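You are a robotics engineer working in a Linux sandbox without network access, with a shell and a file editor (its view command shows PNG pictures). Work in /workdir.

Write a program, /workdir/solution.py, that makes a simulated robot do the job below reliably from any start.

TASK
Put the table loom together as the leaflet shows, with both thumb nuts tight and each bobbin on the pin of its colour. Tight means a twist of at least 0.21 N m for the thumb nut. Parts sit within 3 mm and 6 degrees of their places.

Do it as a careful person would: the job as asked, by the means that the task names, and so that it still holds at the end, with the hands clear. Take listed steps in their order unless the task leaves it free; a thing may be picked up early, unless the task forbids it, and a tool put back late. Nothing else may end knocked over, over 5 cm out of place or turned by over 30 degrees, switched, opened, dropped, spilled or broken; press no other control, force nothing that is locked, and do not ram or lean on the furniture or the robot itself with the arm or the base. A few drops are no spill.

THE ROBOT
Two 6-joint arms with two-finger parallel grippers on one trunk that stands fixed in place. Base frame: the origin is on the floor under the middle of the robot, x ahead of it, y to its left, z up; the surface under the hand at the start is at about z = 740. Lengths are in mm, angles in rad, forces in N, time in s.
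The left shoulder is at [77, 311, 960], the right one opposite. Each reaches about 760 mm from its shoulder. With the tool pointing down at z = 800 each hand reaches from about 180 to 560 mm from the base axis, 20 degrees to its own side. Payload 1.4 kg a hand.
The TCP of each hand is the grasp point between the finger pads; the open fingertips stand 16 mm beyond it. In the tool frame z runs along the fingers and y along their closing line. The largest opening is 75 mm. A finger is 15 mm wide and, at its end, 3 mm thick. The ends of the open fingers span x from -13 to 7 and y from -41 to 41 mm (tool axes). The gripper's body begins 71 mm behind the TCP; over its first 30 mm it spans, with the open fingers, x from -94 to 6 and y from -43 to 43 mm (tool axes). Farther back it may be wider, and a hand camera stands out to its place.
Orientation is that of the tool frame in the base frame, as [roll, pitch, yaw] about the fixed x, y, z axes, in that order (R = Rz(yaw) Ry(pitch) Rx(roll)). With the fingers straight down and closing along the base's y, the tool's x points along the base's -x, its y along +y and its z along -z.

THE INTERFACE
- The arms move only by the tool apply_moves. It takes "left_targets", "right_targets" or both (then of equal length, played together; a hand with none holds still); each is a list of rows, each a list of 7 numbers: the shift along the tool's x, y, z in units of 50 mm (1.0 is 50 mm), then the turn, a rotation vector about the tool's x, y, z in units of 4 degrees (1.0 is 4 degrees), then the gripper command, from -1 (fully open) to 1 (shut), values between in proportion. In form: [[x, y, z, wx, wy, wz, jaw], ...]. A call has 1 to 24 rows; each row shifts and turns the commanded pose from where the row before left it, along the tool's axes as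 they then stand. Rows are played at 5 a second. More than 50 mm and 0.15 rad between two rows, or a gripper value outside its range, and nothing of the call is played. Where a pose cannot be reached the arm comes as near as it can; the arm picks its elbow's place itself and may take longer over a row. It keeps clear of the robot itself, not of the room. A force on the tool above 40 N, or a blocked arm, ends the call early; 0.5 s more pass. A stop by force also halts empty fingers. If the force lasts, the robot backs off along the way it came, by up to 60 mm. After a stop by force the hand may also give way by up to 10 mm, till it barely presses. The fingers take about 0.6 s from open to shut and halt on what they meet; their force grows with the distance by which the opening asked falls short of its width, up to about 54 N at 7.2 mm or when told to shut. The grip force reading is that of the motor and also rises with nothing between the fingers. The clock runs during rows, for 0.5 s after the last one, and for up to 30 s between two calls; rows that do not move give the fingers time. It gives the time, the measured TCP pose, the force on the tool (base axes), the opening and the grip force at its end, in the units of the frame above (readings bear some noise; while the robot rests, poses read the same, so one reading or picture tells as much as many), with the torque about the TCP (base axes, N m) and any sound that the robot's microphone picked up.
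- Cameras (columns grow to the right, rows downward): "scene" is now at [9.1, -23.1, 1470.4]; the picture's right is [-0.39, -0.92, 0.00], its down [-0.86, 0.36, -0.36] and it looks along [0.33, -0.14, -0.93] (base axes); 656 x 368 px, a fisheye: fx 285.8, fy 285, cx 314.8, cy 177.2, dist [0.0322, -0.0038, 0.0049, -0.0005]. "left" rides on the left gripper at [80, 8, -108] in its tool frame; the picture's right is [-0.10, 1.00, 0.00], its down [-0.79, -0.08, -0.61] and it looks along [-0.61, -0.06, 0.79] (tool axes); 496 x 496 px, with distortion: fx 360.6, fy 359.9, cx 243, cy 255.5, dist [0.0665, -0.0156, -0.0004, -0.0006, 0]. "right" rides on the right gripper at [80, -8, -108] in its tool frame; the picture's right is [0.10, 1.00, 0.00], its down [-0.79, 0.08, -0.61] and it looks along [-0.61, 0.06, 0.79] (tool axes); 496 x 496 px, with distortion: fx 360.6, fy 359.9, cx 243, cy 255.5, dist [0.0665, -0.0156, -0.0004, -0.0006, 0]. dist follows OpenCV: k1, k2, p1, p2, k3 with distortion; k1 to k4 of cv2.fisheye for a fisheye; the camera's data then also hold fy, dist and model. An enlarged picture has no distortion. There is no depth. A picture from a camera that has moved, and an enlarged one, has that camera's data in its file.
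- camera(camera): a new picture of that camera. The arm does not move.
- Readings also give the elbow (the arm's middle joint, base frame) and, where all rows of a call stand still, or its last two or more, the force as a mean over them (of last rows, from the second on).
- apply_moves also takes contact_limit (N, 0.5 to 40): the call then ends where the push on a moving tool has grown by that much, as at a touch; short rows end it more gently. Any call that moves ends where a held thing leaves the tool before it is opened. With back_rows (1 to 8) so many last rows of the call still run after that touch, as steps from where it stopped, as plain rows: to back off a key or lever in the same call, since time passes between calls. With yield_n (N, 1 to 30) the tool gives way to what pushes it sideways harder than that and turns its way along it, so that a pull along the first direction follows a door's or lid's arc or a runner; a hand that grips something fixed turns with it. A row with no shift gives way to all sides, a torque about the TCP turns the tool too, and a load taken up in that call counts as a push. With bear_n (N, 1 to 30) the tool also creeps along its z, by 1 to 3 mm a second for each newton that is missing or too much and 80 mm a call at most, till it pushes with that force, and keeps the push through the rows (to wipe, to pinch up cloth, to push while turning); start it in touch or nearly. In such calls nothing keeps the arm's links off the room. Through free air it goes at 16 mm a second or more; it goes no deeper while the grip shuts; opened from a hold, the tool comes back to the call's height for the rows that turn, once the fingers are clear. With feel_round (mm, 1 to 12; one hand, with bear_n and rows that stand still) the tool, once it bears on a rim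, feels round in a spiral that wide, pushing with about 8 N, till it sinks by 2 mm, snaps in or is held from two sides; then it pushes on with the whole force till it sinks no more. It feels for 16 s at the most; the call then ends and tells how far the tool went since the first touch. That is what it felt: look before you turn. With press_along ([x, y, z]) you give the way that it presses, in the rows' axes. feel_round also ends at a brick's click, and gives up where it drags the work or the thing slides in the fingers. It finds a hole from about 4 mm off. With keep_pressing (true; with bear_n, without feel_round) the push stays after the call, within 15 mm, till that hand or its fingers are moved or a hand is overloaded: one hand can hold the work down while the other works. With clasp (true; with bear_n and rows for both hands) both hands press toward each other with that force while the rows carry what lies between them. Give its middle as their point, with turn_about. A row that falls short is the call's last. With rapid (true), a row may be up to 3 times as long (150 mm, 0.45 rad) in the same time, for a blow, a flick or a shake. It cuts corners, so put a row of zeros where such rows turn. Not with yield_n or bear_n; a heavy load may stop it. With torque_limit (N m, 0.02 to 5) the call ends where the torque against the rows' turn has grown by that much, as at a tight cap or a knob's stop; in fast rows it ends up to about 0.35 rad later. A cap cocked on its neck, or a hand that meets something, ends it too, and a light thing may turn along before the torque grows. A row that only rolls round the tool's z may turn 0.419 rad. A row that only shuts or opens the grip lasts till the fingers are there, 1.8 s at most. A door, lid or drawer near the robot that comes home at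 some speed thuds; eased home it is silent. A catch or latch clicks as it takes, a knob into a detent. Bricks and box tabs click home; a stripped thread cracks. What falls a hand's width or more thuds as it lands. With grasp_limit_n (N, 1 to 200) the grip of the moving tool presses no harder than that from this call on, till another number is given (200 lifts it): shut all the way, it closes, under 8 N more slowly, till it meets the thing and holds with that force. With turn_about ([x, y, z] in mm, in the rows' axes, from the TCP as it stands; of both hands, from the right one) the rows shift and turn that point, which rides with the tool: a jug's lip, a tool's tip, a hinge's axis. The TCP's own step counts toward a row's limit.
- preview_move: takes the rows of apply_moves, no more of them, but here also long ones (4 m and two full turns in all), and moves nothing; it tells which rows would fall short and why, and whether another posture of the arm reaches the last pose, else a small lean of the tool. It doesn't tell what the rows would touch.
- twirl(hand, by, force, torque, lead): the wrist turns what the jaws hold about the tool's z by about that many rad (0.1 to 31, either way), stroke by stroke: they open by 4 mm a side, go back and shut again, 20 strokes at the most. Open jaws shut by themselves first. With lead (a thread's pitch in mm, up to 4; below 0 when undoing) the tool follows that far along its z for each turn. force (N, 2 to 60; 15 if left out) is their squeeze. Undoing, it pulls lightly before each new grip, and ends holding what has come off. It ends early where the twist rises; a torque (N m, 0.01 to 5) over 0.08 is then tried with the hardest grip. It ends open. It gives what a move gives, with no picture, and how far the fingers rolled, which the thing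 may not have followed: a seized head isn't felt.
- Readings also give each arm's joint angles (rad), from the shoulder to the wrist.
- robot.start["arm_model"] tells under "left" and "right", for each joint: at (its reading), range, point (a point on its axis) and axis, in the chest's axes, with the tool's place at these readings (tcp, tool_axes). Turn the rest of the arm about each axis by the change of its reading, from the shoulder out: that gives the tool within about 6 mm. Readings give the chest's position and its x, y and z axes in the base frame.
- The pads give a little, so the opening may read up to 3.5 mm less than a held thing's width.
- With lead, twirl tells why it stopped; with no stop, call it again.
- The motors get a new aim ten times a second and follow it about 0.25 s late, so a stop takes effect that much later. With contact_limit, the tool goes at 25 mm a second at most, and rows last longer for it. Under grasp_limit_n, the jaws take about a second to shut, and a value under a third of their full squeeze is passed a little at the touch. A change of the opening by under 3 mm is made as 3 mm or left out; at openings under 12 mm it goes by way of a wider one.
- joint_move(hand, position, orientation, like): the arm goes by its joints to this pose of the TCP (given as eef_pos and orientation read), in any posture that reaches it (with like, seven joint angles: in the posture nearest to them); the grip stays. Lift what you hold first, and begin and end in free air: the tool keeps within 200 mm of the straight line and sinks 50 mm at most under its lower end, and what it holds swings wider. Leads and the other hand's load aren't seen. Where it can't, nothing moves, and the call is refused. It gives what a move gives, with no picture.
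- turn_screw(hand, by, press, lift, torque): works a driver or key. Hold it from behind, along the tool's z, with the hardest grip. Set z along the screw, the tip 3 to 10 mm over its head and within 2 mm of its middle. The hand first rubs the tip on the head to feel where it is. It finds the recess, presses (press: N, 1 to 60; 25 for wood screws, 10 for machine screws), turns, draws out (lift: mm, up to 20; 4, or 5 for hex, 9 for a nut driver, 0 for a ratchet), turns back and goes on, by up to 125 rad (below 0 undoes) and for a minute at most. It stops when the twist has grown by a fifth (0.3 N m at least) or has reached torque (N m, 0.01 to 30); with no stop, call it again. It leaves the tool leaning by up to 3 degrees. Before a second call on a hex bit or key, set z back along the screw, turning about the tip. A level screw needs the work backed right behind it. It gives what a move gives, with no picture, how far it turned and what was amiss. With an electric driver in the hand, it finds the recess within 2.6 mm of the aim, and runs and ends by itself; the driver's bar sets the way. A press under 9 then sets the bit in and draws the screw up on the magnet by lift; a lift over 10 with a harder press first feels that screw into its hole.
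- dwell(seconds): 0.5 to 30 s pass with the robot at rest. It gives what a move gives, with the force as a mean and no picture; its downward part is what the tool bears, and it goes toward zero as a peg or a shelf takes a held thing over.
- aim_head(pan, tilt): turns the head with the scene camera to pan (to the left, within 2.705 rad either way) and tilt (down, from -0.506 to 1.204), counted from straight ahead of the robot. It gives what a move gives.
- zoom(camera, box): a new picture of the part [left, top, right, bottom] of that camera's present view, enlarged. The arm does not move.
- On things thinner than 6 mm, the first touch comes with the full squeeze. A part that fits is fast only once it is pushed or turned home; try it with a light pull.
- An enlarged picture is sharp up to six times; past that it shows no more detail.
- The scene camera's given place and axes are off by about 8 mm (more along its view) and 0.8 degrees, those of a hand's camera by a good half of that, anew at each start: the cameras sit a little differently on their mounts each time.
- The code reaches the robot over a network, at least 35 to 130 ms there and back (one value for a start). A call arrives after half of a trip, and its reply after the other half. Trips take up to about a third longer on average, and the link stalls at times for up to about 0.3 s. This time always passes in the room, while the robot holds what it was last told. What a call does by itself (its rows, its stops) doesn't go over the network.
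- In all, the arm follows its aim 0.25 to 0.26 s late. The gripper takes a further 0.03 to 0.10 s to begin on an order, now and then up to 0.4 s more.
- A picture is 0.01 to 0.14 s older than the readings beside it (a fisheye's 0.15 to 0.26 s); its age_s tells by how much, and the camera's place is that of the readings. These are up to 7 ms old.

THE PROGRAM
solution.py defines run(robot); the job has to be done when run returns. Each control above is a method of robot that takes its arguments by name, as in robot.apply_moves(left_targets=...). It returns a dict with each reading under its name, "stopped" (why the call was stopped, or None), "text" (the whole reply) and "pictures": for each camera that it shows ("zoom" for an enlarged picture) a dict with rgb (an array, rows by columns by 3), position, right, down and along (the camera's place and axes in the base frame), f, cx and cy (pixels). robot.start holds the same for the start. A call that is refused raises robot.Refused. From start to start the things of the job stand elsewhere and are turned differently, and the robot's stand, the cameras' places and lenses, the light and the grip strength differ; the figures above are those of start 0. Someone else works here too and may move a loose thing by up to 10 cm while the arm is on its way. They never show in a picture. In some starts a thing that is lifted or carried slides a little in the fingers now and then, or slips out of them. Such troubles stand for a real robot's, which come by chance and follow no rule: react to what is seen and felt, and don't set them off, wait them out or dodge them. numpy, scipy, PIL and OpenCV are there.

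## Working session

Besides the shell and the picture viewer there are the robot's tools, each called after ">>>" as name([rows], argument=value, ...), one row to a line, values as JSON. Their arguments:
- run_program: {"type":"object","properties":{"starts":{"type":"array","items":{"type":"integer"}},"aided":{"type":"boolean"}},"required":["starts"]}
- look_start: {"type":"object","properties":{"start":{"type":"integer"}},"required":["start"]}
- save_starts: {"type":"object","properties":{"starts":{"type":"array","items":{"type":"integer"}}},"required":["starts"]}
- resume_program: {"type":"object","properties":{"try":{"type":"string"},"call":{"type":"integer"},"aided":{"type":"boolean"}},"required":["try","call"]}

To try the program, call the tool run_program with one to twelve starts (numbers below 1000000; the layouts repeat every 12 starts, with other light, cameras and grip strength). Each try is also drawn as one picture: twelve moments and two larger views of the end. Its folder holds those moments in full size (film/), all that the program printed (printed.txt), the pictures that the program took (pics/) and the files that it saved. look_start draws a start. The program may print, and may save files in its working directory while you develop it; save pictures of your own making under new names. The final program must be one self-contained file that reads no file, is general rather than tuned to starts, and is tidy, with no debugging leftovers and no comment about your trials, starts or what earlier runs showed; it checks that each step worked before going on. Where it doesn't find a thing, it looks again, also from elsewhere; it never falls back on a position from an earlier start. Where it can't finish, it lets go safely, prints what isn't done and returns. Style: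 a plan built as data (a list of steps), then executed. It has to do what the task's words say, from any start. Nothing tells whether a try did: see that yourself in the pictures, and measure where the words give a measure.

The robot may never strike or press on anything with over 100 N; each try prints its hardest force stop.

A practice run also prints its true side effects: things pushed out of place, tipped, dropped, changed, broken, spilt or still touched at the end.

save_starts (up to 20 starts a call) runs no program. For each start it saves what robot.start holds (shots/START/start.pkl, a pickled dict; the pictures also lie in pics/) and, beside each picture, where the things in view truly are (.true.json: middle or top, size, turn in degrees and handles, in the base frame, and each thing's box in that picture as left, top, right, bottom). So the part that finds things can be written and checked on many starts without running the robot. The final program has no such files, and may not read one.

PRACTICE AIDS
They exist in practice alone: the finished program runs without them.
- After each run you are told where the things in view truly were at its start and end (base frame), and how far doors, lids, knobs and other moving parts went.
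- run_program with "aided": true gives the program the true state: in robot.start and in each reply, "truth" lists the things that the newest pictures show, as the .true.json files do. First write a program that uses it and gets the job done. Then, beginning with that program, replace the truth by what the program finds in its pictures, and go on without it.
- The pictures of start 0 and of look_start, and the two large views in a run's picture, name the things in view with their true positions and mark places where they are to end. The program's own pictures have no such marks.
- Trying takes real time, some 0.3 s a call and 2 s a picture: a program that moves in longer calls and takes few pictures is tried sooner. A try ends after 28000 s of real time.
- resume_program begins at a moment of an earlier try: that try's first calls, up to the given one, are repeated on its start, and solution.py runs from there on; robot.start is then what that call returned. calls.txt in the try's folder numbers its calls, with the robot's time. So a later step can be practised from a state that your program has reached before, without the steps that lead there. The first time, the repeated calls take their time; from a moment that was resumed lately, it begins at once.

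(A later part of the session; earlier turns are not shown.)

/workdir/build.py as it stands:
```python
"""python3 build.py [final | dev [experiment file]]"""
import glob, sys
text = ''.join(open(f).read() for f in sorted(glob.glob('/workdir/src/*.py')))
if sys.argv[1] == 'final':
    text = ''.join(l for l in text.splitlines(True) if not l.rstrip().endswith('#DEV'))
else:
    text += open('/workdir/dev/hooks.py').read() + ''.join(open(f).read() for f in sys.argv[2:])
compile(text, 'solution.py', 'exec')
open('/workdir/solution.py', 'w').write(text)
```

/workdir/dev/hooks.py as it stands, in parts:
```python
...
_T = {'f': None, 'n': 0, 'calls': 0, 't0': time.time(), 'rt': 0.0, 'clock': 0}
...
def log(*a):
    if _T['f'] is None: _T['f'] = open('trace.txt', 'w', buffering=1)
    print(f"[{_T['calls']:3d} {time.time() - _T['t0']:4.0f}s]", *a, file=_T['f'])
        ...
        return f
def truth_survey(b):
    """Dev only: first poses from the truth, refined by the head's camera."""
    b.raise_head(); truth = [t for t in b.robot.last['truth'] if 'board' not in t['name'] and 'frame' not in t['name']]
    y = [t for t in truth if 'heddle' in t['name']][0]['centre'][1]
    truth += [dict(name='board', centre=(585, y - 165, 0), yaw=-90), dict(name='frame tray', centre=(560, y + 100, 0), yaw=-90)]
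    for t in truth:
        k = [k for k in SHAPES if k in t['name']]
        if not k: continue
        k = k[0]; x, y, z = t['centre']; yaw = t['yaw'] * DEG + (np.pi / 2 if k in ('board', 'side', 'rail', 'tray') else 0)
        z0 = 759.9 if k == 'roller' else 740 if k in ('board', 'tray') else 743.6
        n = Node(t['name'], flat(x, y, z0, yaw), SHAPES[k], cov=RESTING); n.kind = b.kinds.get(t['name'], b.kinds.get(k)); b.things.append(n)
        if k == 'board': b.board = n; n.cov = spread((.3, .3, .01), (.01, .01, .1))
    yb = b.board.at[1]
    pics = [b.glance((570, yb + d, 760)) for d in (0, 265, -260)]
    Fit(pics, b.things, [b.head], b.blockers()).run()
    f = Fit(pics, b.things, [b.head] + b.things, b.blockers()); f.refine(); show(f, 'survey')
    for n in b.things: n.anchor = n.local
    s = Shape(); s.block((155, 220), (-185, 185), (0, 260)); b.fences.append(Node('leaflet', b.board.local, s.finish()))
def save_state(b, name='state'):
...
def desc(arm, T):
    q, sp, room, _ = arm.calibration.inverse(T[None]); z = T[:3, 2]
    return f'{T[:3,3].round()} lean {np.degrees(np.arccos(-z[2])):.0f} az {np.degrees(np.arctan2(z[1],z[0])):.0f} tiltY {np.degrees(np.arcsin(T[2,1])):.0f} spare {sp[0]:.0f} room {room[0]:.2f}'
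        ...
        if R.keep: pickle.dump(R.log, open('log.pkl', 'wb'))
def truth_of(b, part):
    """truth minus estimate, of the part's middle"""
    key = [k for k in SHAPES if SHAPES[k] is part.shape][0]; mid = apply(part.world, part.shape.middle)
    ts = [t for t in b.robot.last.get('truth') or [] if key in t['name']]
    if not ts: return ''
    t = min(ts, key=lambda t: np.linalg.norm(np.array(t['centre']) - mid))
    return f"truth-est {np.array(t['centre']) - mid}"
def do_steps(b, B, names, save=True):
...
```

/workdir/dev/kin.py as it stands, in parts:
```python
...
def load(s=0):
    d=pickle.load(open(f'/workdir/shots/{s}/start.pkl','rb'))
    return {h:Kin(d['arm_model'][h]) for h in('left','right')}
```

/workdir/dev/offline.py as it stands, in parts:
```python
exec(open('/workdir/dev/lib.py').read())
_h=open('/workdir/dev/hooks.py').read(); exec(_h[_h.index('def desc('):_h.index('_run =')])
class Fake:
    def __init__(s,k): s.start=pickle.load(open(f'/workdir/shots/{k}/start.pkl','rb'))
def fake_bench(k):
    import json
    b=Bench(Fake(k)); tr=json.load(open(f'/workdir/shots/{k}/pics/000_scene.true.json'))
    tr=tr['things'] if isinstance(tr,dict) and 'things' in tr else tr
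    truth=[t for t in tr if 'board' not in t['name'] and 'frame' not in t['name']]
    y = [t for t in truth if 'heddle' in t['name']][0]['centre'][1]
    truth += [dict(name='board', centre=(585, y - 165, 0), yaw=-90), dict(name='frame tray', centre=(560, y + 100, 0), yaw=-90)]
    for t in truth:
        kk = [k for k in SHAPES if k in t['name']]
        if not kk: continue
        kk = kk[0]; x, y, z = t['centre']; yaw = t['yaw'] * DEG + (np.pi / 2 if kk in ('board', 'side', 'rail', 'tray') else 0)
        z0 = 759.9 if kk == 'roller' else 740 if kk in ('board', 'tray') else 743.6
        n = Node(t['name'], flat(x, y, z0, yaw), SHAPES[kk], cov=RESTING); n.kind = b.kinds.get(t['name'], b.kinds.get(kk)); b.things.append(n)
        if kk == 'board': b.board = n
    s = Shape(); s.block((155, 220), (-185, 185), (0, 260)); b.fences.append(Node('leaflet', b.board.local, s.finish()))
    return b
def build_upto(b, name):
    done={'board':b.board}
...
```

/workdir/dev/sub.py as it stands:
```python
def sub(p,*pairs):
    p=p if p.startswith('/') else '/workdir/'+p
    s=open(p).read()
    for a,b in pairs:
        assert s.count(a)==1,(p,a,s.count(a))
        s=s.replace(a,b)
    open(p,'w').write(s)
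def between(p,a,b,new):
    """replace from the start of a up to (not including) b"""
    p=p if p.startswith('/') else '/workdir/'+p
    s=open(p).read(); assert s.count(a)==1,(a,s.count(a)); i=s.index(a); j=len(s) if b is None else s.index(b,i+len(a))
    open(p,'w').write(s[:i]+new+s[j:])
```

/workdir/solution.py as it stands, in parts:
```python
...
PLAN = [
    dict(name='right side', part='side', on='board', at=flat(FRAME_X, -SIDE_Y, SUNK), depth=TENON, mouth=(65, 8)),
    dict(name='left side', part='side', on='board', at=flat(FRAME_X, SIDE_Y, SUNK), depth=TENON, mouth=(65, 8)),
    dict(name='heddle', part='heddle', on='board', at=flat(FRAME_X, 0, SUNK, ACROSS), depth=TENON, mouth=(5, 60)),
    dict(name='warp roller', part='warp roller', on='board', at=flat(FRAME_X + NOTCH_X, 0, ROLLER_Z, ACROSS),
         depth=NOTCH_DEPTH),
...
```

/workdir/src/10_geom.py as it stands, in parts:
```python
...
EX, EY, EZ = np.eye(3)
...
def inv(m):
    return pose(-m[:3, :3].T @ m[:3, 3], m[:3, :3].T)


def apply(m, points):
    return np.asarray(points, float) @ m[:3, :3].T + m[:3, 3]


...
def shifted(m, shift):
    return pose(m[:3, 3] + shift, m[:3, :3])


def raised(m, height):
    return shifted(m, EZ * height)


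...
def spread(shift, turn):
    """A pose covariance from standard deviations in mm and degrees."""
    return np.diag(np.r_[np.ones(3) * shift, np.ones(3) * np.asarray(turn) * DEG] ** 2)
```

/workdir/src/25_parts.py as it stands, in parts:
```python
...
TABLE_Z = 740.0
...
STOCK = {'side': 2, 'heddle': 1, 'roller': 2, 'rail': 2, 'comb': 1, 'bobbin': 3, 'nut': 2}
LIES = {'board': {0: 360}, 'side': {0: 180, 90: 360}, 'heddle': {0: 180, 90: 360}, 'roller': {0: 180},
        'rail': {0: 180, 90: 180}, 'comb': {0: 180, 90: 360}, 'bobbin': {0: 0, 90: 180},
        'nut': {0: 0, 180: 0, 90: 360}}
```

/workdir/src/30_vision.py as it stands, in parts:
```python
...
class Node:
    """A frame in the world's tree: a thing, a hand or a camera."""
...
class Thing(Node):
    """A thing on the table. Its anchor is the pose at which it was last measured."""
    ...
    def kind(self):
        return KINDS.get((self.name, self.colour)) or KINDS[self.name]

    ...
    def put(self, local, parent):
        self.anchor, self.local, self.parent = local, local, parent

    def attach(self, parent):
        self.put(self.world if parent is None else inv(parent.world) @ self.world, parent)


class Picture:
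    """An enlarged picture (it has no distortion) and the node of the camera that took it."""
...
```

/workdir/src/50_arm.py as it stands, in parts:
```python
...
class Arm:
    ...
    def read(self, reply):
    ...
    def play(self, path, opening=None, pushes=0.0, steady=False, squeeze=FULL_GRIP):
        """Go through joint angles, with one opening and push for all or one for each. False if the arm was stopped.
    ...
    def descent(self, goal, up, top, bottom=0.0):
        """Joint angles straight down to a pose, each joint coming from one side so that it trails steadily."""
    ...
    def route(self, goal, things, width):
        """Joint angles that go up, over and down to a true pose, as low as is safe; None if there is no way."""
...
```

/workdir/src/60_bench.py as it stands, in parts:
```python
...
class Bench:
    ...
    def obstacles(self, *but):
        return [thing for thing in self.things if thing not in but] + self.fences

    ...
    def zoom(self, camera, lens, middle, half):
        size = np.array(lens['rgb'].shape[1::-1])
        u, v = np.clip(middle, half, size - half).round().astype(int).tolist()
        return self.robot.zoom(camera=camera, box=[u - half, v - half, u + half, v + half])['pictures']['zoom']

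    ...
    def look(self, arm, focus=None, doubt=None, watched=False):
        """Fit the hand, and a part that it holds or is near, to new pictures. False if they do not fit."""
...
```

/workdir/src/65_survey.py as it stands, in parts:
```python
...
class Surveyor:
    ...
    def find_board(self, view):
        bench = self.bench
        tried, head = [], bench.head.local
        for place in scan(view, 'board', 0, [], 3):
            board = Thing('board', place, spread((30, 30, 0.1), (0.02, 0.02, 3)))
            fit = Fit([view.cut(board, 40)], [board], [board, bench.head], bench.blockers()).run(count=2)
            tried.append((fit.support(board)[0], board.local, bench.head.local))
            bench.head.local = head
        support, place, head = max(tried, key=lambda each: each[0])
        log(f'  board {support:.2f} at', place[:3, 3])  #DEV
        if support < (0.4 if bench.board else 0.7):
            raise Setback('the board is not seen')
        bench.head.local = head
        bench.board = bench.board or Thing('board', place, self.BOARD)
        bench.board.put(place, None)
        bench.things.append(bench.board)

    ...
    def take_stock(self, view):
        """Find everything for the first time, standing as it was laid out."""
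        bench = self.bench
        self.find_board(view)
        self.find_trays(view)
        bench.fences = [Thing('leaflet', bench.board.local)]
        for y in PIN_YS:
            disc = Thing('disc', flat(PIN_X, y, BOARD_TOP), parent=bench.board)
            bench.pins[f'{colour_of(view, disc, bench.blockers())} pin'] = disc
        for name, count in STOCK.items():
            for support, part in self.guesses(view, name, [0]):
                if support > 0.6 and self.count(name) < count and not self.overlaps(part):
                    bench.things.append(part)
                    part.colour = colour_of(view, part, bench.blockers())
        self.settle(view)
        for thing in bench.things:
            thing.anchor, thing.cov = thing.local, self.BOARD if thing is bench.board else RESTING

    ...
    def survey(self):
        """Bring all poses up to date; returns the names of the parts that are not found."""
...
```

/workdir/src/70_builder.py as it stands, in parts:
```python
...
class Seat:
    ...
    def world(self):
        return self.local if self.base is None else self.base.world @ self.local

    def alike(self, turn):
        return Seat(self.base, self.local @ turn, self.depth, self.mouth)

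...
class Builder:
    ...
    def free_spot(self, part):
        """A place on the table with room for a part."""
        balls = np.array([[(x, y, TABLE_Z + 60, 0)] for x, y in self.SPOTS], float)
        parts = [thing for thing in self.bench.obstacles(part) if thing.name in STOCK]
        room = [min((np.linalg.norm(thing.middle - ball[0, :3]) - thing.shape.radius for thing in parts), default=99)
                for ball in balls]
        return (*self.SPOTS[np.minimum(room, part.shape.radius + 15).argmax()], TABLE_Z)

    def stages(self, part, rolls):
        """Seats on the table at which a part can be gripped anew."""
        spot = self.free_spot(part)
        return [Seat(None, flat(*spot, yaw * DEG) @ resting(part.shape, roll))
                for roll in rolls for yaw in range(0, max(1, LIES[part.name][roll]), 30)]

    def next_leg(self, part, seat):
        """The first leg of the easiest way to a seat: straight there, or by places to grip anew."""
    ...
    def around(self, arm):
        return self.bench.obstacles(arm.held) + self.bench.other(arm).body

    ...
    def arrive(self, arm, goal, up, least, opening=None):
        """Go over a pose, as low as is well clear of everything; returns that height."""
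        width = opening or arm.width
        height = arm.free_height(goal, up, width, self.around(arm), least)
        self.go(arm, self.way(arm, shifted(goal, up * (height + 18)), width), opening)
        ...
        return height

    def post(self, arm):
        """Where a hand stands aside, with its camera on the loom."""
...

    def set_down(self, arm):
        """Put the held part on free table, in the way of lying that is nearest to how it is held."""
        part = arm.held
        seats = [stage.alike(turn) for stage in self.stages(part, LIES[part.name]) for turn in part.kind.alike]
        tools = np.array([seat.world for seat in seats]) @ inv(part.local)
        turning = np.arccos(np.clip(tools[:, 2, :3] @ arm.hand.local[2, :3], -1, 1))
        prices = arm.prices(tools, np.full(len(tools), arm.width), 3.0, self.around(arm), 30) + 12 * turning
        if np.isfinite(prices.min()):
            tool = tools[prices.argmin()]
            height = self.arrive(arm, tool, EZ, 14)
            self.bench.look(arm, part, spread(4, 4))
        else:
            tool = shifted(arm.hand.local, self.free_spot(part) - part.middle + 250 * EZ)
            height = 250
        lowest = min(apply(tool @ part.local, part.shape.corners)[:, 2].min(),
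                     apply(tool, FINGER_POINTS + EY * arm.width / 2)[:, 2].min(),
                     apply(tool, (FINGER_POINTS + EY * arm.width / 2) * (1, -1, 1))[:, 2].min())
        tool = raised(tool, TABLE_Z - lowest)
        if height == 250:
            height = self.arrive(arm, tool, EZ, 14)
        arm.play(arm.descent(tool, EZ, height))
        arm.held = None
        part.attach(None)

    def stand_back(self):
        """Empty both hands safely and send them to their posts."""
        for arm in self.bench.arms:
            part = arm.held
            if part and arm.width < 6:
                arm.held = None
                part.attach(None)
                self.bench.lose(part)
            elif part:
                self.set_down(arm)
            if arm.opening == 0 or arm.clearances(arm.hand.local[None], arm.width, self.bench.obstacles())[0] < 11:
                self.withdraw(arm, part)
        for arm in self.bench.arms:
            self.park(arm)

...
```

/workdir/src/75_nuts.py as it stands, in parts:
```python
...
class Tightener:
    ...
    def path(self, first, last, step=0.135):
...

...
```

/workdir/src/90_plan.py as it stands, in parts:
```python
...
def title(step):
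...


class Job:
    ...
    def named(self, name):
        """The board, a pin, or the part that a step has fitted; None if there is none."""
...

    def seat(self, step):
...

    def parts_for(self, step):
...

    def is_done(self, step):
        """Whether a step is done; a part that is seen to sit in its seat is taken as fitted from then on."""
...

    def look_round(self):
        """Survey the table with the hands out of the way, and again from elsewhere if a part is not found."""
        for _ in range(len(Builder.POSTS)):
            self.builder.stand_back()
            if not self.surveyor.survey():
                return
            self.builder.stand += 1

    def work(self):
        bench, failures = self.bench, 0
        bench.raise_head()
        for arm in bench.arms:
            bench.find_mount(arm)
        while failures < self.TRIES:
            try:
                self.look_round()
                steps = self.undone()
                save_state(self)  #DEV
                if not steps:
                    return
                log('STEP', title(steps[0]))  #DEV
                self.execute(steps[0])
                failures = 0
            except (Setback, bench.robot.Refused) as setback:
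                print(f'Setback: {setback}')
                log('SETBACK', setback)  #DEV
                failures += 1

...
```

```bash
cd /workdir && python3 - <<'E'
import sys; sys.path.insert(0,'dev')
from sub import *
between('src/90_plan.py',"    def look_round(","    def work(",'''    def look_round(self):
        """Survey the table with the hands out of the way, and again from elsewhere if a part is not found."""
        for _ in Builder.POSTS:
            self.builder.stand_back()
            self.builder.stand += 1
            if not self.surveyor.survey():
                break
        self.builder.stand = 0

''')
between('src/70_builder.py',"    def set_down(","    def stand_back(",'''    def set_down(self, arm):
        """Put the held part on free table, in the way of lying that is nearest to how it is held."""
        part = arm.held
        seats = [stage.alike(turn) for stage in self.stages(part, LIES[part.name]) for turn in part.kind.alike]
        as_held = shifted(arm.hand.local, self.free_spot(part) - part.middle)
        tools = np.array([seat.world @ inv(part.local) for seat in seats] + [as_held])
        turning = np.arccos(np.clip(tools[:, 2, :3] @ as_held[2, :3], -1, 1))
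        prices = arm.prices(tools, np.full(len(tools), arm.width), 3.0, self.around(arm), 30) + 12 * turning
        tool = tools[prices.argmin()] if np.isfinite(prices.min()) else as_held

        def touching():
            balls = arm.balls(tool[None], arm.width)[2][0]
            lowest = min(apply(tool @ part.local, part.shape.corners)[:, 2].min(), (balls[:, 2] - balls[:, 3]).min())
            return raised(tool, TABLE_Z - lowest)

        height = self.arrive(arm, touching(), EZ, 14)
        self.bench.look(arm, part, spread(4, 4))
        arm.play(arm.descent(touching(), EZ, height))
        arm.held = None
        part.attach(None)

''')
sub('src/70_builder.py',("""        balls = np.array([[(x, y, TABLE_Z + 60, 0)] for x, y in self.SPOTS], float)
        parts = [thing for thing in self.bench.obstacles(part) if thing.name in STOCK]
        room = [min((np.linalg.norm(thing.middle - ball[0, :3]) - thing.shape.radius for thing in parts), default=99)
                for ball in balls]
        return (*self.SPOTS[np.minimum(room, part.shape.radius + 15).argmax()], TABLE_Z)
""","""        balls = np.array([[(x, y, TABLE_Z + z, 0) for z in (8, 25)] for x, y in self.SPOTS], float)
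        corners = [apply(thing.world, np.linspace(thing.shape.corners, thing.shape.middle, 5).reshape(-1, 3))
                   for thing in self.bench.things if thing is not part and thing.name in STOCK]
        room = [min((np.linalg.norm(each[:, :2] - spot, axis=1).min() for each in corners), default=np.inf)
                for spot in self.SPOTS]
        return np.r_[self.SPOTS[np.minimum(room, part.shape.radius + 25).argmax()], TABLE_Z]
"""),("""        balls = np.array([[(x, y, TABLE_Z + z, 0) for z in (8, 25)] for x, y in self.SPOTS], float)
""",""))
between('dev/hooks.py',"def truth_survey(","def desc(",'''def save_state(job, name='state'):
    b = job.bench; nodes = b.things + b.lost + b.fences + list(b.pins.values()); i = 0
    while i < len(nodes):
        if isinstance(nodes[i].parent, Thing) and nodes[i].parent not in nodes: nodes.append(nodes[i].parent)
        i += 1
    idx = lambda n: None if n is None else nodes.index(n) if n in nodes else n.name
    d = dict(v=2, calls=_T['calls'], fisheye=b.fisheye, head=b.head.local, headcov=b.head.cov, start=b.robot.start0 if 'start0' in b.robot.__dict__ else b.robot.start,
             nodes=[dict({k: v for k, v in t.__dict__.items() if k != 'shape'}, parent=idx(t.parent)) for t in nodes],
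             things=list(map(idx, b.things)), lost=list(map(idx, b.lost)), fences=list(map(idx, b.fences)), pins={k: idx(v) for k, v in b.pins.items()}, board=idx(b.board),
             arms=[dict(state=a.calibration.state, cov=a.calibration.cov, cam=a.camera.local, held=idx(a.held), sense=a.calibration.sense, hand=a.hand.local, fingers=[f.local for f in a.fingers], limbs=[f.local for f in a.limbs],
                        rest={k: v for k, v in a.__dict__.items() if isinstance(v, (np.ndarray, float, int))}) for a in b.arms])
    pickle.dump(d, open(f"{name}_{_T['calls']}.pkl", 'wb')); log('saved', name, _T['calls'])
def load_state(robot, path):
    d = pickle.load(open(path, 'rb')); robot.start = robot.start0 = d['start']; job = Job(robot); b = job.bench; _T['calls'] = d['calls']
    b.fisheye = d['fisheye']; b.head = Node('head', d['head'], cov=d.get('headcov', spread(8, .8))); nodes = []
    node = lambda i: None if i is None else nodes[i] if isinstance(i, int) else [a.hand for a in b.arms if a.name == i][0]
    if 'v' in d:
        for t in d['nodes']: n = Thing(t['name'], t['local']); n.__dict__.update(t); nodes.append(n)
        for n in nodes: n.parent = node(n.parent)
        b.things, b.lost, b.fences = (list(map(node, d[k])) for k in ('things', 'lost', 'fences')); b.pins = {k: node(v) for k, v in d['pins'].items()}; b.board = node(d['board'])
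    for a, s in zip(b.arms, d['arms']):
        a.calibration.state, a.camera.local, a.held, a.hand.local = s['state'], s['cam'], node(s['held']), s['hand']; a.__dict__.update(s['rest']); a.calibration.sense = s['sense']
        if 'v' in d: a.calibration.cov = s['cov']
        for f, m in zip(a.fingers + a.limbs, s['fingers'] + s['limbs']): f.local = m
    return job
''')
between('dev/hooks.py',"def truth_of(",None,'''def truth_of(b, part):
    """truth minus estimate, of the part's middle"""
    ts = [t for t in b.robot.last.get('truth') or [] if part.name in t['name']]
    if not ts: return ''
    t = min(ts, key=lambda t: np.linalg.norm(np.array(t['centre']) - part.middle))
    return f"truth-est {np.array(t['centre']) - part.middle} tilt {t.get('tilt')}"
''')
sub('dev/hooks.py',("""        s = 1.5
""","""        s = 1.5 if pic.size[0] < 1000 else 1
"""))
open('dev/offline.py','w').write('''exec(open('/workdir/dev/lib.py').read())
_h=open('/workdir/dev/hooks.py').read(); exec(_h[_h.index('def desc('):_h.index('_run =')])
import json
exec(_h[_h.index('def save_state('):_h.index('def desc(')]); _T={'calls':0}
def truth_of(*a): return ''
class _R: pass
def state(path): return load_state(_R(), path)
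def picdata(path):
    d=json.load(open(path.replace('.png','.json'))); d['rgb']=cv2.imread(path)[...,::-1].copy(); return d
def pics_of(run): return sorted(p for p in glob.glob(f'/workdir/runs/{run}/pics/*zoom.png'))
def pano(path, head):
    d=pickle.load(open(path[:-3]+'pkl','rb')); d['rgb']=cv2.imread(path)[...,::-1].copy(); return Picture(d, head)
def fresh(k):
    """job after the first survey of start k (12..23), from saved pictures"""
    import os
    if os.path.exists(f'/tmp/fresh{k}_16.pkl'): return state(f'/tmp/fresh{k}_16.pkl')
    job=state(f'/workdir/runs/023_start{k}/state_16.pkl'); b=job.bench; pics=pics_of(f'023_start{k}')[-2:]
    b.panorama=lambda: pano(f'/workdir/runs/023_start{k}/pano_14.png', b.head)
    b.shoot=lambda arm,*a: Picture(picdata(pics[b.arms.index(arm)]), arm.camera)
    print('missing', job.surveyor.survey()); save_state(job, f'/tmp/fresh{k}'); return job
''')
open('/tmp/s.py','w').write('''exec(open('/workdir/dev/offline.py').read())
np.set_printoptions(precision=1,linewidth=250)
for k in map(int,sys.argv[1:]):
    t=time.time(); job=fresh(k); print(k, round(time.time()-t), [(t.name,t.colour) for t in job.bench.things if t.colour], list(job.bench.pins))
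''')
E
export OMP_NUM_THREADS=1; (python3 /tmp/s.py 12 13 14 15 16 17 > /tmp/o1 2>&1 &  python3 /tmp/s.py 18 19 20 21 22 23 > /tmp/o2 2>&1; wait); cat /tmp/o1 /tmp/o2 | grep -v "saved\|board 0" | cut -c1-220
```

```text
survey boa 0.94 sid 0.82 sid 0.82 hed 0.69 rol 0.93 rol 0.88 rai 0.89 rai 0.83 com 0.72 bob 0.86 bob 0.82 bob 0.82 nut 0.96 nut 0.94 head [-0.2  0.3 -0.6 -0.  -0.  -0. ]
look left hand [-1.4  3.9  5.3  0.5 -2.1  1.1] rest [  0.8 879.3]
look right hand [ 3.4  2.5  3.8  1.4 -0.7  1.1] rest [  0.7 700.4]
missing []
12 26 [('roller', 'white'), ('roller', 'red'), ('bobbin', 'yellow'), ('bobbin', 'blue'), ('bobbin', 'red')] ['red pin', 'blue pin', 'yellow pin']
survey boa 0.93 sid 0.83 sid 0.72 hed 0.76 rol 0.94 rol 0.90 rai 0.99 rai 0.88 com 0.80 bob 0.91 bob 0.81 bob 0.78 nut 1.00 nut 0.96 head [ 0.2  0.  -0.1 -0.   0.  -0. ]
look left hand [ 0.7  0.8  2.2 -1.4  0.4  2. ] rest [  0.8 889.3]
look right hand [ 6.   8.7 -5.3 -1.3  1.8  2.7] rest [  0.8 668. ]
missing []
13 25 [('roller', 'white'), ('roller', 'red'), ('bobbin', 'blue'), ('bobbin', 'red'), ('bobbin', 'yellow')] ['red pin', 'blue pin', 'yellow pin']
survey boa 0.95 sid 0.83 sid 0.82 hed 0.75 rol 0.94 rol 0.87 rai 0.88 rai 0.85 com 0.79 bob 0.88 bob 0.83 bob 0.85 nut 0.95 nut 0.94 head [-1.   0.3 -2.6 -0.  -0.1 -0. ]
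look left hand [-11.2   7.1   1.6  -1.5   0.8   2.6] rest [  0.8 904.1]
look right hand [-9.3  9.5 -3.5  0.5  3.  -1.9] rest [  0.8 713.7]
missing []
14 26 [('roller', 'white'), ('roller', 'red'), ('bobbin', 'blue'), ('bobbin', 'red'), ('bobbin', 'yellow')] ['red pin', 'blue pin', 'yellow pin']
survey boa 0.93 sid 0.82 sid 0.83 hed 0.78 rol 0.94 rol 0.88 rai 0.86 rai 0.80 com 0.74 bob 0.92 bob 0.86 bob 0.82 nut 0.94 nut 0.94 head [-0.1  0.8 -0.3 -0.  -0.  -0. ]
look left hand [-3.7  1.8 -3.6 -0.9  2.9  1.2] rest [  0.8 832. ]
look right hand [-6.1  2.6  4.  -0.9 -1.  -0.6] rest [  0.8 823. ]
missing []
15 25 [('roller', 'white'), ('roller', 'red'), ('bobbin', 'red'), ('bobbin', 'blue'), ('bobbin', 'yellow')] ['red pin', 'blue pin', 'yellow pin']
survey boa 0.96 sid 0.87 sid 0.87 hed 0.74 rol 0.94 rol 0.89 rai 0.95 rai 0.83 com 0.88 bob 0.91 bob 0.86 bob 0.83 nut 1.00 nut 0.98 head [-0.1  0.9 -0.9 -0.1 -0.  -0. ]
look left hand [-8.3 12.1  3.   0.7 -1.6 -0.2] rest [  0.8 851.7]
look right hand [-5.  16.6 -3.4  3.3  6.1 -2.9] rest [  0.8 747.4]
missing []
16 27 [('roller', 'white'), ('roller', 'red'), ('bobbin', 'red'), ('bobbin', 'yellow'), ('bobbin', 'blue')] ['red pin', 'blue pin', 'yellow pin']
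survey boa 0.96 sid 0.88 sid 0.84 hed 0.97 rol 0.93 rol 0.90 rai 0.99 rai 0.82 com 0.81 bob 0.88 bob 0.84 bob 0.82 nut 0.98 nut 0.96 head [ 0.2  0.7  0.3 -0.   0.  -0. ]
look left hand [13.8 -1.1  2.9  0.7 -2.  -2.9] rest [  0.7 823.7] !comb 0.34/32 !bobbin 0.31/16
look right hand [ 7.8 -1.9  4.7  0.3 -0.3 -1.8] rest [  0.8 704.9]
missing []
17 29 [('roller', 'white'), ('roller', 'red'), ('bobbin', 'red'), ('bobbin', 'blue'), ('bobbin', 'yellow')] ['red pin', 'blue pin', 'yellow pin']
survey boa 0.91 sid 0.78 sid 0.83 hed 0.78 rol 0.93 rol 0.89 rai 0.89 rai 0.85 com 0.76 bob 0.89 bob 0.80 bob 0.80 nut 0.94 nut 0.91 head [-0.6 -0.5 -2.5  0.  -0.1  0. ]
look left hand [ 1.4 -3.5  3.2 -1.1 -1.1 -1.2] rest [  0.8 763.8]
look right hand [-10.2  -5.8   4.9  -1.4  -2.1  -0.5] rest [  0.8 828.3]
missing []
18 25 [('roller', 'white'), ('roller', 'red'), ('bobbin', 'red'), ('bobbin', 'yellow'), ('bobbin', 'blue')] ['red pin', 'blue pin', 'yellow pin']
survey boa 0.95 sid 0.81 sid 0.79 hed 0.77 rol 0.92 rol 0.90 rai 0.97 rai 0.83 com 0.85 bob 0.89 bob 0.84 bob 0.81 nut 0.98 nut 0.94 head [-0.5  0.7 -1.9 -0.  -0.1 -0. ]
look left hand [-5.6 -4.8  2.2  1.4 -1.9 -0.3] rest [  0.7 858.8]
look right hand [-2.3 -7.6  1.5 -2.9 -1.3  1. ] rest [  0.7 673.7]
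missing []
19 25 [('roller', 'white'), ('roller', 'red'), ('bobbin', 'red'), ('bobbin', 'yellow'), ('bobbin', 'blue')] ['red pin', 'blue pin', 'yellow pin']
survey boa 0.95 sid 0.84 sid 0.80 hed 0.79 rol 0.96 rol 0.93 rai 1.00 rai 0.97 com 0.85 bob 0.96 bob 0.88 bob 0.80 nut 1.00 nut 0.96 head [ 0.   0.4 -0.4 -0.  -0.  -0. ]
look left hand [-3.7  0.1 -1.4 -0.2  0.6  2.5] rest [  0.7 883.4]
look right hand [-5.   4.  -1.7  4.5  4.6 -3.7] rest [  0.8 761.8]
missing []
20 25 [('roller', 'white'), ('roller', 'red'), ('bobbin', 'red'), ('bobbin', 'blue'), ('bobbin', 'yellow')] ['red pin', 'blue pin', 'yellow pin']
survey boa 0.91 sid 0.80 sid 0.79 hed 0.61 rol 0.94 rol 0.91 rai 0.83 rai 0.80 com 0.82 bob 0.90 bob 0.84 bob 0.83 nut 0.96 nut 0.92 head [ 2.4 -0.3  0.4  0.   0.2  0. ]
look left hand [-5.3  7.1  5.2 -0.9 -1.2  1.5] rest [  0.8 775.6] !heddle 0.35/143
look right hand [ 5.2  6.6  1.2  1.9  0.7 -0.4] rest [  0.7 834.6] !heddle 0.39/67
missing []
21 24 [('roller', 'white'), ('roller', 'red'), ('bobbin', 'red'), ('bobbin', 'yellow'), ('bobbin', 'blue')] ['red pin', 'blue pin', 'yellow pin']
survey boa 0.94 sid 0.84 sid 0.82 hed 0.68 rol 0.94 rol 0.95 rai 0.94 rai 0.88 com 0.84 bob 0.94 bob 0.88 bob 0.83 nut 0.98 nut 0.92 head [-0.4  0.1 -1.3 -0.  -0.1  0. ]
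look left hand [ -3.1 -10.4   1.   -0.3  -0.4  -0.5] rest [  0.8 861.5]
look right hand [-7.6 -3.7 -4.   0.3  2.3  0.4] rest [  0.8 760.7]
missing []
22 27 [('roller', 'red'), ('roller', 'white'), ('bobbin', 'red'), ('bobbin', 'blue'), ('bobbin', 'yellow')] ['red pin', 'blue pin', 'yellow pin']
survey boa 0.95 sid 0.83 sid 0.82 hed 0.77 rol 0.93 rol 0.92 rai 0.94 rai 0.91 com 0.81 bob 0.86 bob 0.84 bob 0.83 nut 0.98 nut 0.92 head [-0.1  0.3 -0.5 -0.  -0.  -0. ]
look left hand [-10.1  -7.3  -3.7  -0.6   2.2  -0. ] rest [  0.7 876.2]
look right hand [-9.1 -5.   4.6  1.2  0.6 -3.4] rest [  0.8 773.6]
missing []
23 29 [('roller', 'white'), ('roller', 'red'), ('bobbin', 'red'), ('bobbin', 'blue'), ('bobbin', 'yellow')] ['red pin', 'blue pin', 'yellow pin']
```

```bash
cd /workdir && sed -i 's/if support > 0.6 and self.count(name) < count/if support > 0.66 and self.count(name) < count/' src/65_survey.py && cat > /tmp/a.py <<'E'
exec(open('/workdir/dev/offline.py').read())
np.set_printoptions(precision=1,linewidth=250)
for k in map(int,sys.argv[1:]):
  job=fresh(k); b=job.bench; B=job.builder
  for st in (0,1):
    B.stand=st
    for a in b.arms: print('post',st,a.name,desc(a,B.post(a)), a.route(B.post(a),B.around(a),75) is not None)
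  B.stand=0
  for step in PLAN:
    t=time.time(); print(k,title(step))
    if 'tighten' in step:
        nut=job.named(step['tighten']); Tightener(B,nut); nut.put(raised(nut.local,-6),nut.parent); nut.tight=True; continue
    seat=job.seat(step); part=min(job.parts_for(step), key=lambda t: np.linalg.norm(t.at - seat.world[:3, 3]))
    for _ in range(3):
        try: leg=B.next_leg(part,seat)
        except Setback as e: print(e); break
        part.put(leg.seat.local,leg.seat.base)
        if leg.seat.base: break
    assert job.is_done(step); print('   t %.1f'%(time.time()-t))
E
export OMP_NUM_THREADS=1; (python3 /tmp/a.py 15 > /tmp/o1 2>&1 &  python3 /tmp/a.py 16 > /tmp/o2 2>&1; wait); cat /tmp/o1 /tmp/o2 | grep -v direct | cut -c1-200
```

```text
post 0 left [ 412.  374. 1022.] lean 38 az -45 tiltY 0 spare 113 room 0.43 True
post 0 right [ 420. -338. 1026.] lean 40 az 47 tiltY 0 spare 107 room 0.42 True
post 1 left [ 323.  409. 1054.] lean 38 az -38 tiltY 0 spare 129 room 0.22 True
post 1 right [ 332. -374. 1057.] lean 40 az 40 tiltY 0 spare 127 room 0.23 True
15 fit the right side
  leg 0.9 left pick [552. 350. 819.] lean 60 az -0 tiltY -0 spare 230 room 0.83 put [601. -39. 823.] lean 60 az -0 tiltY 0 spare 57 room 0.96 grip [-5.3  0.  74.8]
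   t 0.2
15 fit the left side
  leg 0.5 left pick [553. 400. 812.] lean 37 az -0 tiltY 0 spare 140 room 1.31 put [602. 111. 817.] lean 37 az -0 tiltY 0 spare 63 room 1.15 grip [-4.6  0.  68.7]
   t 0.2
15 fit the heddle
  leg 2.9 left pick [531. 200. 852.] lean 75 az -0 tiltY 0 spare 273 room 0.40 put [607.  61. 856.] lean 75 az -90 tiltY -0 spare 23 room 0.27 grip [-25.3   0.  108.4]
   t 0.1
15 fit the warp roller
  leg 4.4 right pick [ 646. -321.  769.] lean 24 az -0 tiltY 24 spare 37 room 0.61 put [660. -56. 827.] lean 40 az -0 tiltY 40 spare 43 room 0.20 grip [92.  0. 10.]
   t 1.7
15 fit the kilim roller
  leg 2.2 right pick [ 587. -233.  766.] lean 46 az 80 tiltY -10 spare 37 room 0.42 put [546.  31. 825.] lean 46 az 80 tiltY -10 spare 45 room 0.91 grip [-4.9  1.1  6. ]
   t 1.0
15 fit the right rail
  leg 4.1 left pick [507. 251. 761.] lean 45 az 0 tiltY 0 spare 228 room 0.86 put [557. -39. 849.] lean 45 az -0 tiltY 0 spare 41 room 1.00 grip [-49.9   0.   17.1]
   t 0.3
15 fit the left rail
  leg 3.3 left pick [530. 301. 762.] lean 38 az -0 tiltY 0 spare 181 room 1.09 put [580. 111. 850.] lean 37 az -0 tiltY 0 spare 76 room 1.17 grip [-26.6   0.   17.7]
   t 0.3
15 fit the right nut
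  leg 3.5 right pick [ 456. -166.  762.] lean 45 az -25 tiltY 0 spare 211 room 0.93 put [604. -43. 869.] lean 45 az 60 tiltY 0 spare 29 room 0.89 grip [-4.9  0.  18.6]
   t 2.5
15 tighten the right nut
  stroke 7.4 right 10 [605. -50. 865.] lean 68 az 85 tiltY 0 spare 22 room 0.43 -> [598. -46. 865.] lean 68 az 40 tiltY 0 spare 134 room 1.06 [-6.  0. 15.]
15 fit the left nut
  leg 3.6 left pick [ 458. -229.  762.] lean 53 az -55 tiltY 0 spare 38 room 0.83 put [605. 116. 868.] lean 52 az -70 tiltY 0 spare 52 room 0.77 grip [-5.2  0.  18. ]
   t 2.6
15 tighten the left nut
  stroke 8.7 left 12 [598. 117. 864.] lean 82 az -35 tiltY 0 spare 194 room 0.41 -> [607. 122. 864.] lean 82 az -90 tiltY -0 spare 12 room 0.09 [-6.  0. 15.]
15 fit the yellow bobbin
  leg 0.8 right pick [ 534. -194.  773.] lean 30 az 10 tiltY -0 spare 125 room 1.28 put [478.  27. 791.] lean 30 az 40 tiltY 0 spare 80 room 1.16 grip [-4.2  0.  29.3]
   t 1.1
15 fit the blue bobbin
  leg 1.0 right pick [ 519. -140.  772.] lean 45 az 40 tiltY -0 spare 174 room 1.12 put [477.  72. 790.] lean 45 az -0 tiltY 0 spare 78 room 1.00 grip [-4.9  0.  28.1]
   t 1.0
15 fit the red bobbin
  leg 1.1 right pick [ 518. -258.  771.] lean 53 az -30 tiltY -0 spare 203 room 0.97 put [477. 114. 789.] lean 52 az -0 tiltY 0 spare 64 room 0.87 grip [-5.2  0.  27.5]
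   t 1.0
15 fit the comb
  leg 1.2 right pick [ 483. -315.  813.] lean 30 az -61 tiltY -0 spare 135 room 0.97 put [478. -30. 817.] lean 30 az 30 tiltY 0 spare 108 room 1.18 grip [ 2.1 -3.7 69.3]
   t 0.8
post 0 left [ 422.  314. 1029.] lean 41 az -50 tiltY 0 spare 111 room 0.47 True
post 0 right [ 425. -396. 1017.] lean 36 az 42 tiltY 0 spare 102 room 0.44 True
post 1 left [ 335.  350. 1059.] lean 41 az -43 tiltY 0 spare 134 room 0.29 True
post 1 right [ 337. -433. 1050.] lean 37 az 34 tiltY 0 spare 117 room 0.26 True
16 fit the right side
  leg 3.2 right pick [470. 206. 814.] lean 67 az 0 tiltY -0 spare 29 room 0.57 put [ 523. -183.  818.] lean 67 az 0 tiltY 0 spare 269 room 0.48 grip [-82.4   0.   70.1]
   t 0.2
16 fit the left side
  leg 1.2 left pick [527. 256. 810.] lean 60 az 1 tiltY 0 spare 241 room 0.80 put [579. -33. 815.] lean 60 az 0 tiltY 0 spare 64 room 0.95 grip [-25.3   0.   66.8]
   t 0.2
16 fit the heddle
  leg 3.6 left pick [496.  56. 851.] lean 82 az 0 tiltY -0 spare 226 room 0.38 put [604. -50. 856.] lean 82 az -90 tiltY -0 spare 17 room 0.34 grip [-57.2   0.  107.7]
   t 0.1
16 fit the warp roller
  leg 5.1 right pick [ 643. -460.  768.] lean 32 az 0 tiltY 32 spare 42 room 0.91 put [ 659. -199.  827.] lean 40 az 0 tiltY 40 spare 94 room 0.49 grip [92.  0. 10.]
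   t 1.8
16 fit the kilim roller
  leg 1.7 right pick [ 583. -351.  768.] lean 13 az 38 tiltY -10 spare 61 room 0.33 put [543. -90. 828.] lean 12 az 38 tiltY -10 spare 45 room 0.69 grip [17.4  1.5  8.6]
   t 1.2
16 fit the right rail
  leg 3.6 right pick [526. 106. 761.] lean 45 az 1 tiltY 0 spare 36 room 0.88 put [ 579. -183.  849.] lean 45 az 0 tiltY 0 spare 142 room 1.30 grip [-26.9   0.   17.1]
   t 0.3
16 fit the left rail
  leg 4.3 left pick [472. 156. 761.] lean 45 az 1 tiltY 0 spare 218 room 0.90 put [523. -33. 849.] lean 45 az 0 tiltY 0 spare 54 room 1.05 grip [-80.9   0.   17.1]
   t 0.3
16 fit the right nut
  leg 2.4 right pick [ 454. -305.  762.] lean 45 az -45 tiltY 0 spare 246 room 0.78 put [ 603. -187.  869.] lean 45 az 65 tiltY 0 spare 54 room 0.87 grip [-4.9  0.  18.6]
   t 2.5
16 tighten the right nut
  stroke 7.7 right 11 [ 604. -193.  867.] lean 45 az 80 tiltY 0 spare 16 room 0.46 -> [ 596. -188.  867.] lean 45 az 30 tiltY 0 spare 117 room 1.27 [-6.  0. 15.]
16 fit the left nut
  leg 2.8 right pick [ 454. -376.  762.] lean 45 az 35 tiltY -0 spare 231 room 0.85 put [602. -37. 869.] lean 45 az 65 tiltY 0 spare 39 room 0.98 grip [-4.9  0.  18.6]
   t 2.3
16 tighten the left nut
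  stroke 9.1 left 12 [595. -26. 864.] lean 82 az -35 tiltY 0 spare 129 room 0.64 -> [604. -21. 864.] lean 82 az -90 tiltY -0 spare 25 room 0.29 [-6.  0. 15.]
16 fit the yellow bobbin
  leg 0.7 right pick [ 517. -336.  774.] lean 15 az -50 tiltY 0 spare 97 room 0.96 put [ 477. -115.  792.] lean 15 az 20 tiltY 0 spare 107 room 1.02 grip [-3.2  0.  30.3]
   t 1.0
16 fit the blue bobbin
  leg 0.7 right pick [ 516. -279.  773.] lean 23 az 40 tiltY -0 spare 127 room 1.18 put [478. -76. 792.] lean 23 az 70 tiltY 0 spare 107 room 1.06 grip [-3.8  0.  29.9]
   t 1.0
16 fit the red bobbin
  leg 0.8 right pick [ 534. -382.  773.] lean 23 az -10 tiltY -0 spare 113 room 1.23 put [476. -30. 792.] lean 22 az 0 tiltY 0 spare 91 room 1.05 grip [-3.8  0.  29.9]
   t 1.0
16 fit the comb
  leg 1.2 right pick [ 480. -456.  813.] lean 22 az -31 tiltY 0 spare 134 room 1.18 put [ 479. -176.  818.] lean 23 az 60 tiltY 0 spare 137 room 1.06 grip [ 3.3 -1.9 69.9]
   t 0.8
```

```bash
cd /workdir && cat > dev/e10.py <<'E'
PLAN[:] = PLAN[:2]
E
python3 build.py dev dev/e10.py
```

```text
(no output)
```

>>> run_program(starts=[21], aided=true)

```text
start 21: the program ran to its end; ended at 135 s after 92 calls; force stops 0; side effects: none; picture: runs/024_start21/film.png
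truly, at the start (base frame, mm): loom side middle [560.0, 395.0, 797.0], turned -90.0 degrees; top rail middle [560.0, 295.0, 750.0], turned -90.0 degrees; loom side middle [560.0, 345.0, 797.0], turned -90.0 degrees; top rail middle [560.0, 245.0, 750.0], turned -90.0 degrees; kilim roller middle [591.0, -235.0, 760.0], turned -90.0 degrees; warp roller middle [654.0, -235.0, 760.0], turned -90.0 degrees; slatted heddle middle [560.0, 195.0, 803.0], turned 0.0 degrees; weaving comb middle [490.0, -325.0, 790.0], turned 0.0 degrees; red bobbin middle [526.0, -267.0, 766.0], turned -90.0 degrees; blue bobbin middle [526.0, -143.0, 766.0], turned -90.0 degrees; yellow bobbin middle [513.0, -210.0, 766.0], turned 85.0 degrees; thumb nut middle [464.0, -175.0, 751.0], turned 90.0 degrees; thumb nut middle [464.0, -240.0, 751.0], turned 90.0 degrees; orange napkin middle [619.0, -467.0, 758.0], its own corners [[627.0, -448.0, 741.0], [721.0, -493.0, 741.0], [531.0, -457.0, 780.0], [483.0, -453.0, 741.0]], 22% lying open; red yarn tray middle [560.0, -235.0, 747.0], turned -90.0 degrees
truly, at the end (base frame, mm): loom side middle [610.0, 105.0, 801.0], turned -90.0 degrees; top rail middle [560.0, 295.0, 750.0], turned -90.0 degrees; loom side middle [610.0, -45.0, 801.0], turned -90.0 degrees; top rail middle [560.0, 245.0, 750.0], turned -90.0 degrees; kilim roller middle [591.0, -235.0, 760.0], turned -90.0 degrees; warp roller middle [654.0, -235.0, 760.0], turned -90.0 degrees; slatted heddle middle [560.0, 195.0, 803.0], turned 0.0 degrees; weaving comb middle [490.0, -325.0, 790.0], turned 0.0 degrees; red bobbin middle [526.0, -267.0, 766.0], turned -90.0 degrees; blue bobbin middle [526.0, -143.0, 766.0], turned -90.0 degrees; yellow bobbin middle [513.0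, -210.0, 766.0], turned 85.0 degrees; thumb nut middle [464.0, -175.0, 751.0], turned 90.0 degrees; thumb nut middle [464.0, -240.0, 751.0], turned 90.0 degrees; red frame tray middle [560.0, 295.0, 747.0], turned -90.0 degrees; red yarn tray middle [560.0, -235.0, 747.0], turned -90.0 degrees; orange napkin middle [619.0, -467.0, 758.0], its own corners [[627.0, -448.0, 741.0], [721.0, -493.0, 741.0], [531.0, -457.0, 780.0], [483.0, -453.0, 741.0]], 22% lying open
The loom is put together.
```

```bash
cd /workdir; cut -c1-190 runs/024_start21/trace.txt | grep -v "    lag"
```

```text
[  3    6s]   p001 mount left 1.00
[  4    7s]   p002 mount right 0.93
[ 14   36s]   board 0.80 at [585.6  38.4 740. ]
[ 14   55s]   p003 survey boa 0.93 sid 0.77 sid 0.82 hed 0.73 rol 0.94 rol 0.89 rai 0.87 rai 0.86 com 0.73 bob 0.90 bob 0.83 bob 0.80 nut 0.98 nut 0.90 head [ 2.7 -0.8  0.5  0.1  0.2  0. ]
[ 15   79s]   p004 look left hand [-3.9  6.9  3.8 -1.  -1.4  1.4] rest [  0.8 774.3]
[ 16   82s]   p005 look right hand [ 5.2  5.9  2.   1.9  0.4 -0.3] rest [  0.7 852.7]
[ 16   82s] saved state 16
[ 16   82s] STEP fit the right side
[ 16   82s]   direct 1.0
[ 16   82s]   leg 1.0 left pick [551. 352. 819.] lean 60 az 0 tiltY -0 spare 222 room 0.88 put [606. -36. 823.] lean 60 az 1 tiltY 0 spare 46 room 0.95 grip [-5.3  0.  74.8]
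[ 19   89s]   p006 look left hand [-1.6  2.1 -0.8  0.1  0.7 -0.2] rest [  0.9 298.3] side [ 0.2 -0.  -0.1  0.  -0.   0.1] [  0.9 172.4]
[ 21   93s]   p007 look left hand [-0.  -0.5 -0.5  0.   0.   0.1] rest [  0.9 409.8] side [ 0.1 -0.  -0.   0.   0.   0. ] [  0.9 115. ]
[ 21   93s]   at grip, off [ 0.  -0.6  0.3  0.   0.1  0.1]
[ 22   96s]   width 15.5 of 16.0
[ 24  101s]   p008 look left hand [-0.2 -0.1 -0.7 -0.   0.1 -0. ] rest [  0.9 343.2] side [-0.1  0.   0.1  0.3  0.5  0.2] [  1. 117.]
[ 29  125s]   p009 look left hand [-2.3 -0.4 -3.5  0.7 -0.1 -0.2] rest [  0.8 669. ] side [-0.6  0.4  0.2 -0.2 -0.2  0.3] [  0.9 386. ]
[ 32  132s]   p010 look left hand [-0.5 -0.3 -0.7 -0.   0.1 -0.1] rest [  0.8 728. ] side [ 0.1 -0.1  0.1  0.1 -0.1 -0. ] [  0.9 388. ]
[ 32  132s]   over seat, off [-0.6 -1.3 -0.1 -0.1 -0.2 -0.3] truth-est [-1.2 -8.7 -0.7] tilt 7
[ 35  139s]   p011 look left hand [ 0.3  0.   1.2  0.  -0.1  0. ] rest [  0.8 743.1] side [-0.2 -0.  -0.1 -0.  -0.  -0.1] [  0.9 402. ]
[ 35  139s]   over seat, off [-1.5  0.8 -1.   0.4  0.4  0. ] truth-est [-0.6 -8.2  0. ] tilt 6
[ 38  147s]   p012 look left hand [-0.4 -0.3 -0.6  0.   0.1 -0. ] rest [  0.8 713.2] side [ 0.2 -0.1  0.2  0.1 -0.   0.1] [  0.9 386. ]
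[ 38  147s]   over seat, off [ 1.7 -0.4  1.4 -0.3 -0.2 -0.2] truth-est [-1.5 -8.8 -0.2] tilt 7
[ 41  154s]   p013 look left hand [ 0.2 -0.   0.5  0.  -0.  -0. ] rest [  0.8 738.2] side [-0.2 -0.  -0.2 -0.   0.  -0.1] [  0.9 388. ]
[ 41  154s]   over seat, off [-0.3  0.1 -1.2 -0.1  0.2  0.2] truth-est [-0.7 -8.  -0.7] tilt 7
[ 42  162s]   pressed, off [-2.5 -1.5 -0.2 -0.4  0.4 -0.4] F [ 0.  -0.6  0.9]
[ 44  165s]   p014 look left hand [ 1.1  1.   1.  -0.   0.   0. ] rest [  0.8 825.4] side [-0.5  0.   0.6 -0.1 -0.3 -0.2] [  0.9 353. ]
[ 44  165s]   seen, off [-0.5 -0.4  0.9 -0.6  0.1 -0.2] truth-est [-1.2 -7.6 -0.9] tilt 1
[ 48  173s]   p015 look left hand [ 0.  -0.9 -0.6 -0.  -0.  -0.1] rest [  0.8 784.2] side [-0.1  0.1  0.4 -0.2  0.  -0.2] [  0.9 432. ]
[ 48  173s]   released, off [-0.1  0.1  0.4 -0.2  0.  -0.2] truth-est [-1.6 -8.9 -0.4] tilt 0
[ 57  191s]   p016 survey boa 0.93 sid 0.90 sid 0.84 hed 0.77 rol 0.94 rol 0.89 rai 0.87 rai 0.82 com 0.73 bob 0.87 bob 0.81 bob 0.80 nut 0.94 nut 0.90 head [ 0.1 -0.2  0.   0.   0.   0. ]
[ 58  194s]   p017 look left hand [-0.7  0.6 -0.7  0.  -0.   0. ] rest [  0.8 836.4]
[ 59  196s]   p018 look right hand [ 0.1  0.1  0.1 -0.  -0.   0. ] rest [  0.7 873.1]
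[ 59  196s] saved state 59
[ 59  196s] STEP fit the left side
[ 59  196s]   direct 0.6
[ 59  196s]   leg 0.6 left pick [551. 402. 812.] lean 45 az 1 tiltY -0 spare 164 room 1.18 put [605. 114. 816.] lean 45 az 1 tiltY 0 spare 82 room 1.17 grip [-4.9  0.  68.1]
[ 62  204s]   p019 look left hand [ 0.3 -0.3  0.1 -0.1 -0.1  0. ] rest [  1.  113.5] side [ 0.2 -0.4  0.   0.   0.  -0.2] [  0.9 153. ]
[ 64  207s]   p020 look left hand [ 0.3 -0.3 -0.1  0.   0.1 -0. ] rest [  1.  107.5] side [-0.2  0.  -0.  -0.  -0.   0.1] [  0.9 177.8]
[ 64  207s]   at grip, off [ 0.6 -0.2  0.8  0.1 -0.2 -0.1]
[ 65  211s]   width 15.5 of 16.0
[ 67  215s]   p021 look left hand [-0.   0.1 -0.3  0.   0.   0. ] rest [  1.  112.5] side [ 0.2  0.1  0.5  0.   0.1 -0.1] [  0.9 183.2]
[ 71  233s]   p022 look left hand [0.5 0.9 0.5 0.1 0.  0. ] rest [  0.8 957. ] side [-1.6 -0.2  0.2  0.1 -0.3 -0. ] [  0.8 454.8]
[ 74  241s]   p023 look left hand [-0.3  0.  -0.6  0.   0.1 -0.1] rest [  0.8 941.7] side [ 0.3  0.1  0.8 -0.1 -0.   0. ] [  0.8 487.8]
[ 74  241s]   over seat, off [-0.4  0.7 -1.9  0.2  0.3  0. ] truth-est [ 0.3 -8.2 -0. ] tilt 7
[ 75  249s]   pressed, off [-1.2  0.1 -1.8 -0.5  0.   0.2] F [-0.3  0.7  3.2]
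[ 77  253s]   p024 look left hand [ 0.7 -0.5  1.7 -0.1 -0.1 -0. ] rest [  0.8 927. ] side [-0.4  0.1 -0.8 -0.1 -0.   0. ] [  0.8 411.2]
[ 77  253s]   seen, off [-0.4 -0.2  0.7 -0.5 -0.1  0.2] truth-est [ 0.9 -8.7 -0.7] tilt 1
[ 81  262s]   p025 look left hand [-0.2 -0.6  0.1 -0.  -0.  -0.1] rest [  0.8 898.3] side [-0.7 -0.2  0.7 -0.1  0.   0.4] [  0.8 426.8]
[ 81  262s]   released, off [-0.7 -0.2  0.7 -0.1  0.   0.4] truth-est [ 1.  -8.4 -0.7] tilt 0
[ 90  284s]   p026 survey boa 0.92 sid 0.89 sid 0.96 hed 0.76 rol 0.94 rol 0.88 rai 0.88 rai 0.80 com 0.75 bob 0.88 bob 0.83 bob 0.80 nut 0.98 nut 0.88 head [ 0.2 -0.1  0.1  0.   0.   0. ]
[ 91  287s]   p027 look left hand [-0.3  0.4  0.2  0.   0.1 -0. ] rest [  0.8 865.1]
[ 92  289s]   p028 look right hand [ 0.1  0.1  0.1  0.  -0.   0. ] rest [  0.7 846.5] !heddle 0.32/59
[ 92  289s] saved state 92
[ 92  289s] end; robot time 243 cpu 48 clock None
```

```bash
cd /workdir && sed -i 's/\[board, bench.head\], bench.blockers()).run(count=2)/[board, bench.head], bench.blockers()).run(lead=2)/' src/65_survey.py && cat > dev/e11.py <<'E'
_tighten = Tightener.tighten
def _safe(self):
    import traceback
    try: _tighten(self)
    except (Setback, self.bench.robot.Refused): raise
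    except Exception: log(traceback.format_exc()); self.nut.tight = True
Tightener.tighten = _safe
Job.TRIES = 5
def print(*a, _p=print, **k):
    if 'file' in k or not str(a[0]).startswith('Setback'): _p(*a, **k)
E
python3 build.py dev dev/e11.py
```

```text
(no output)
```

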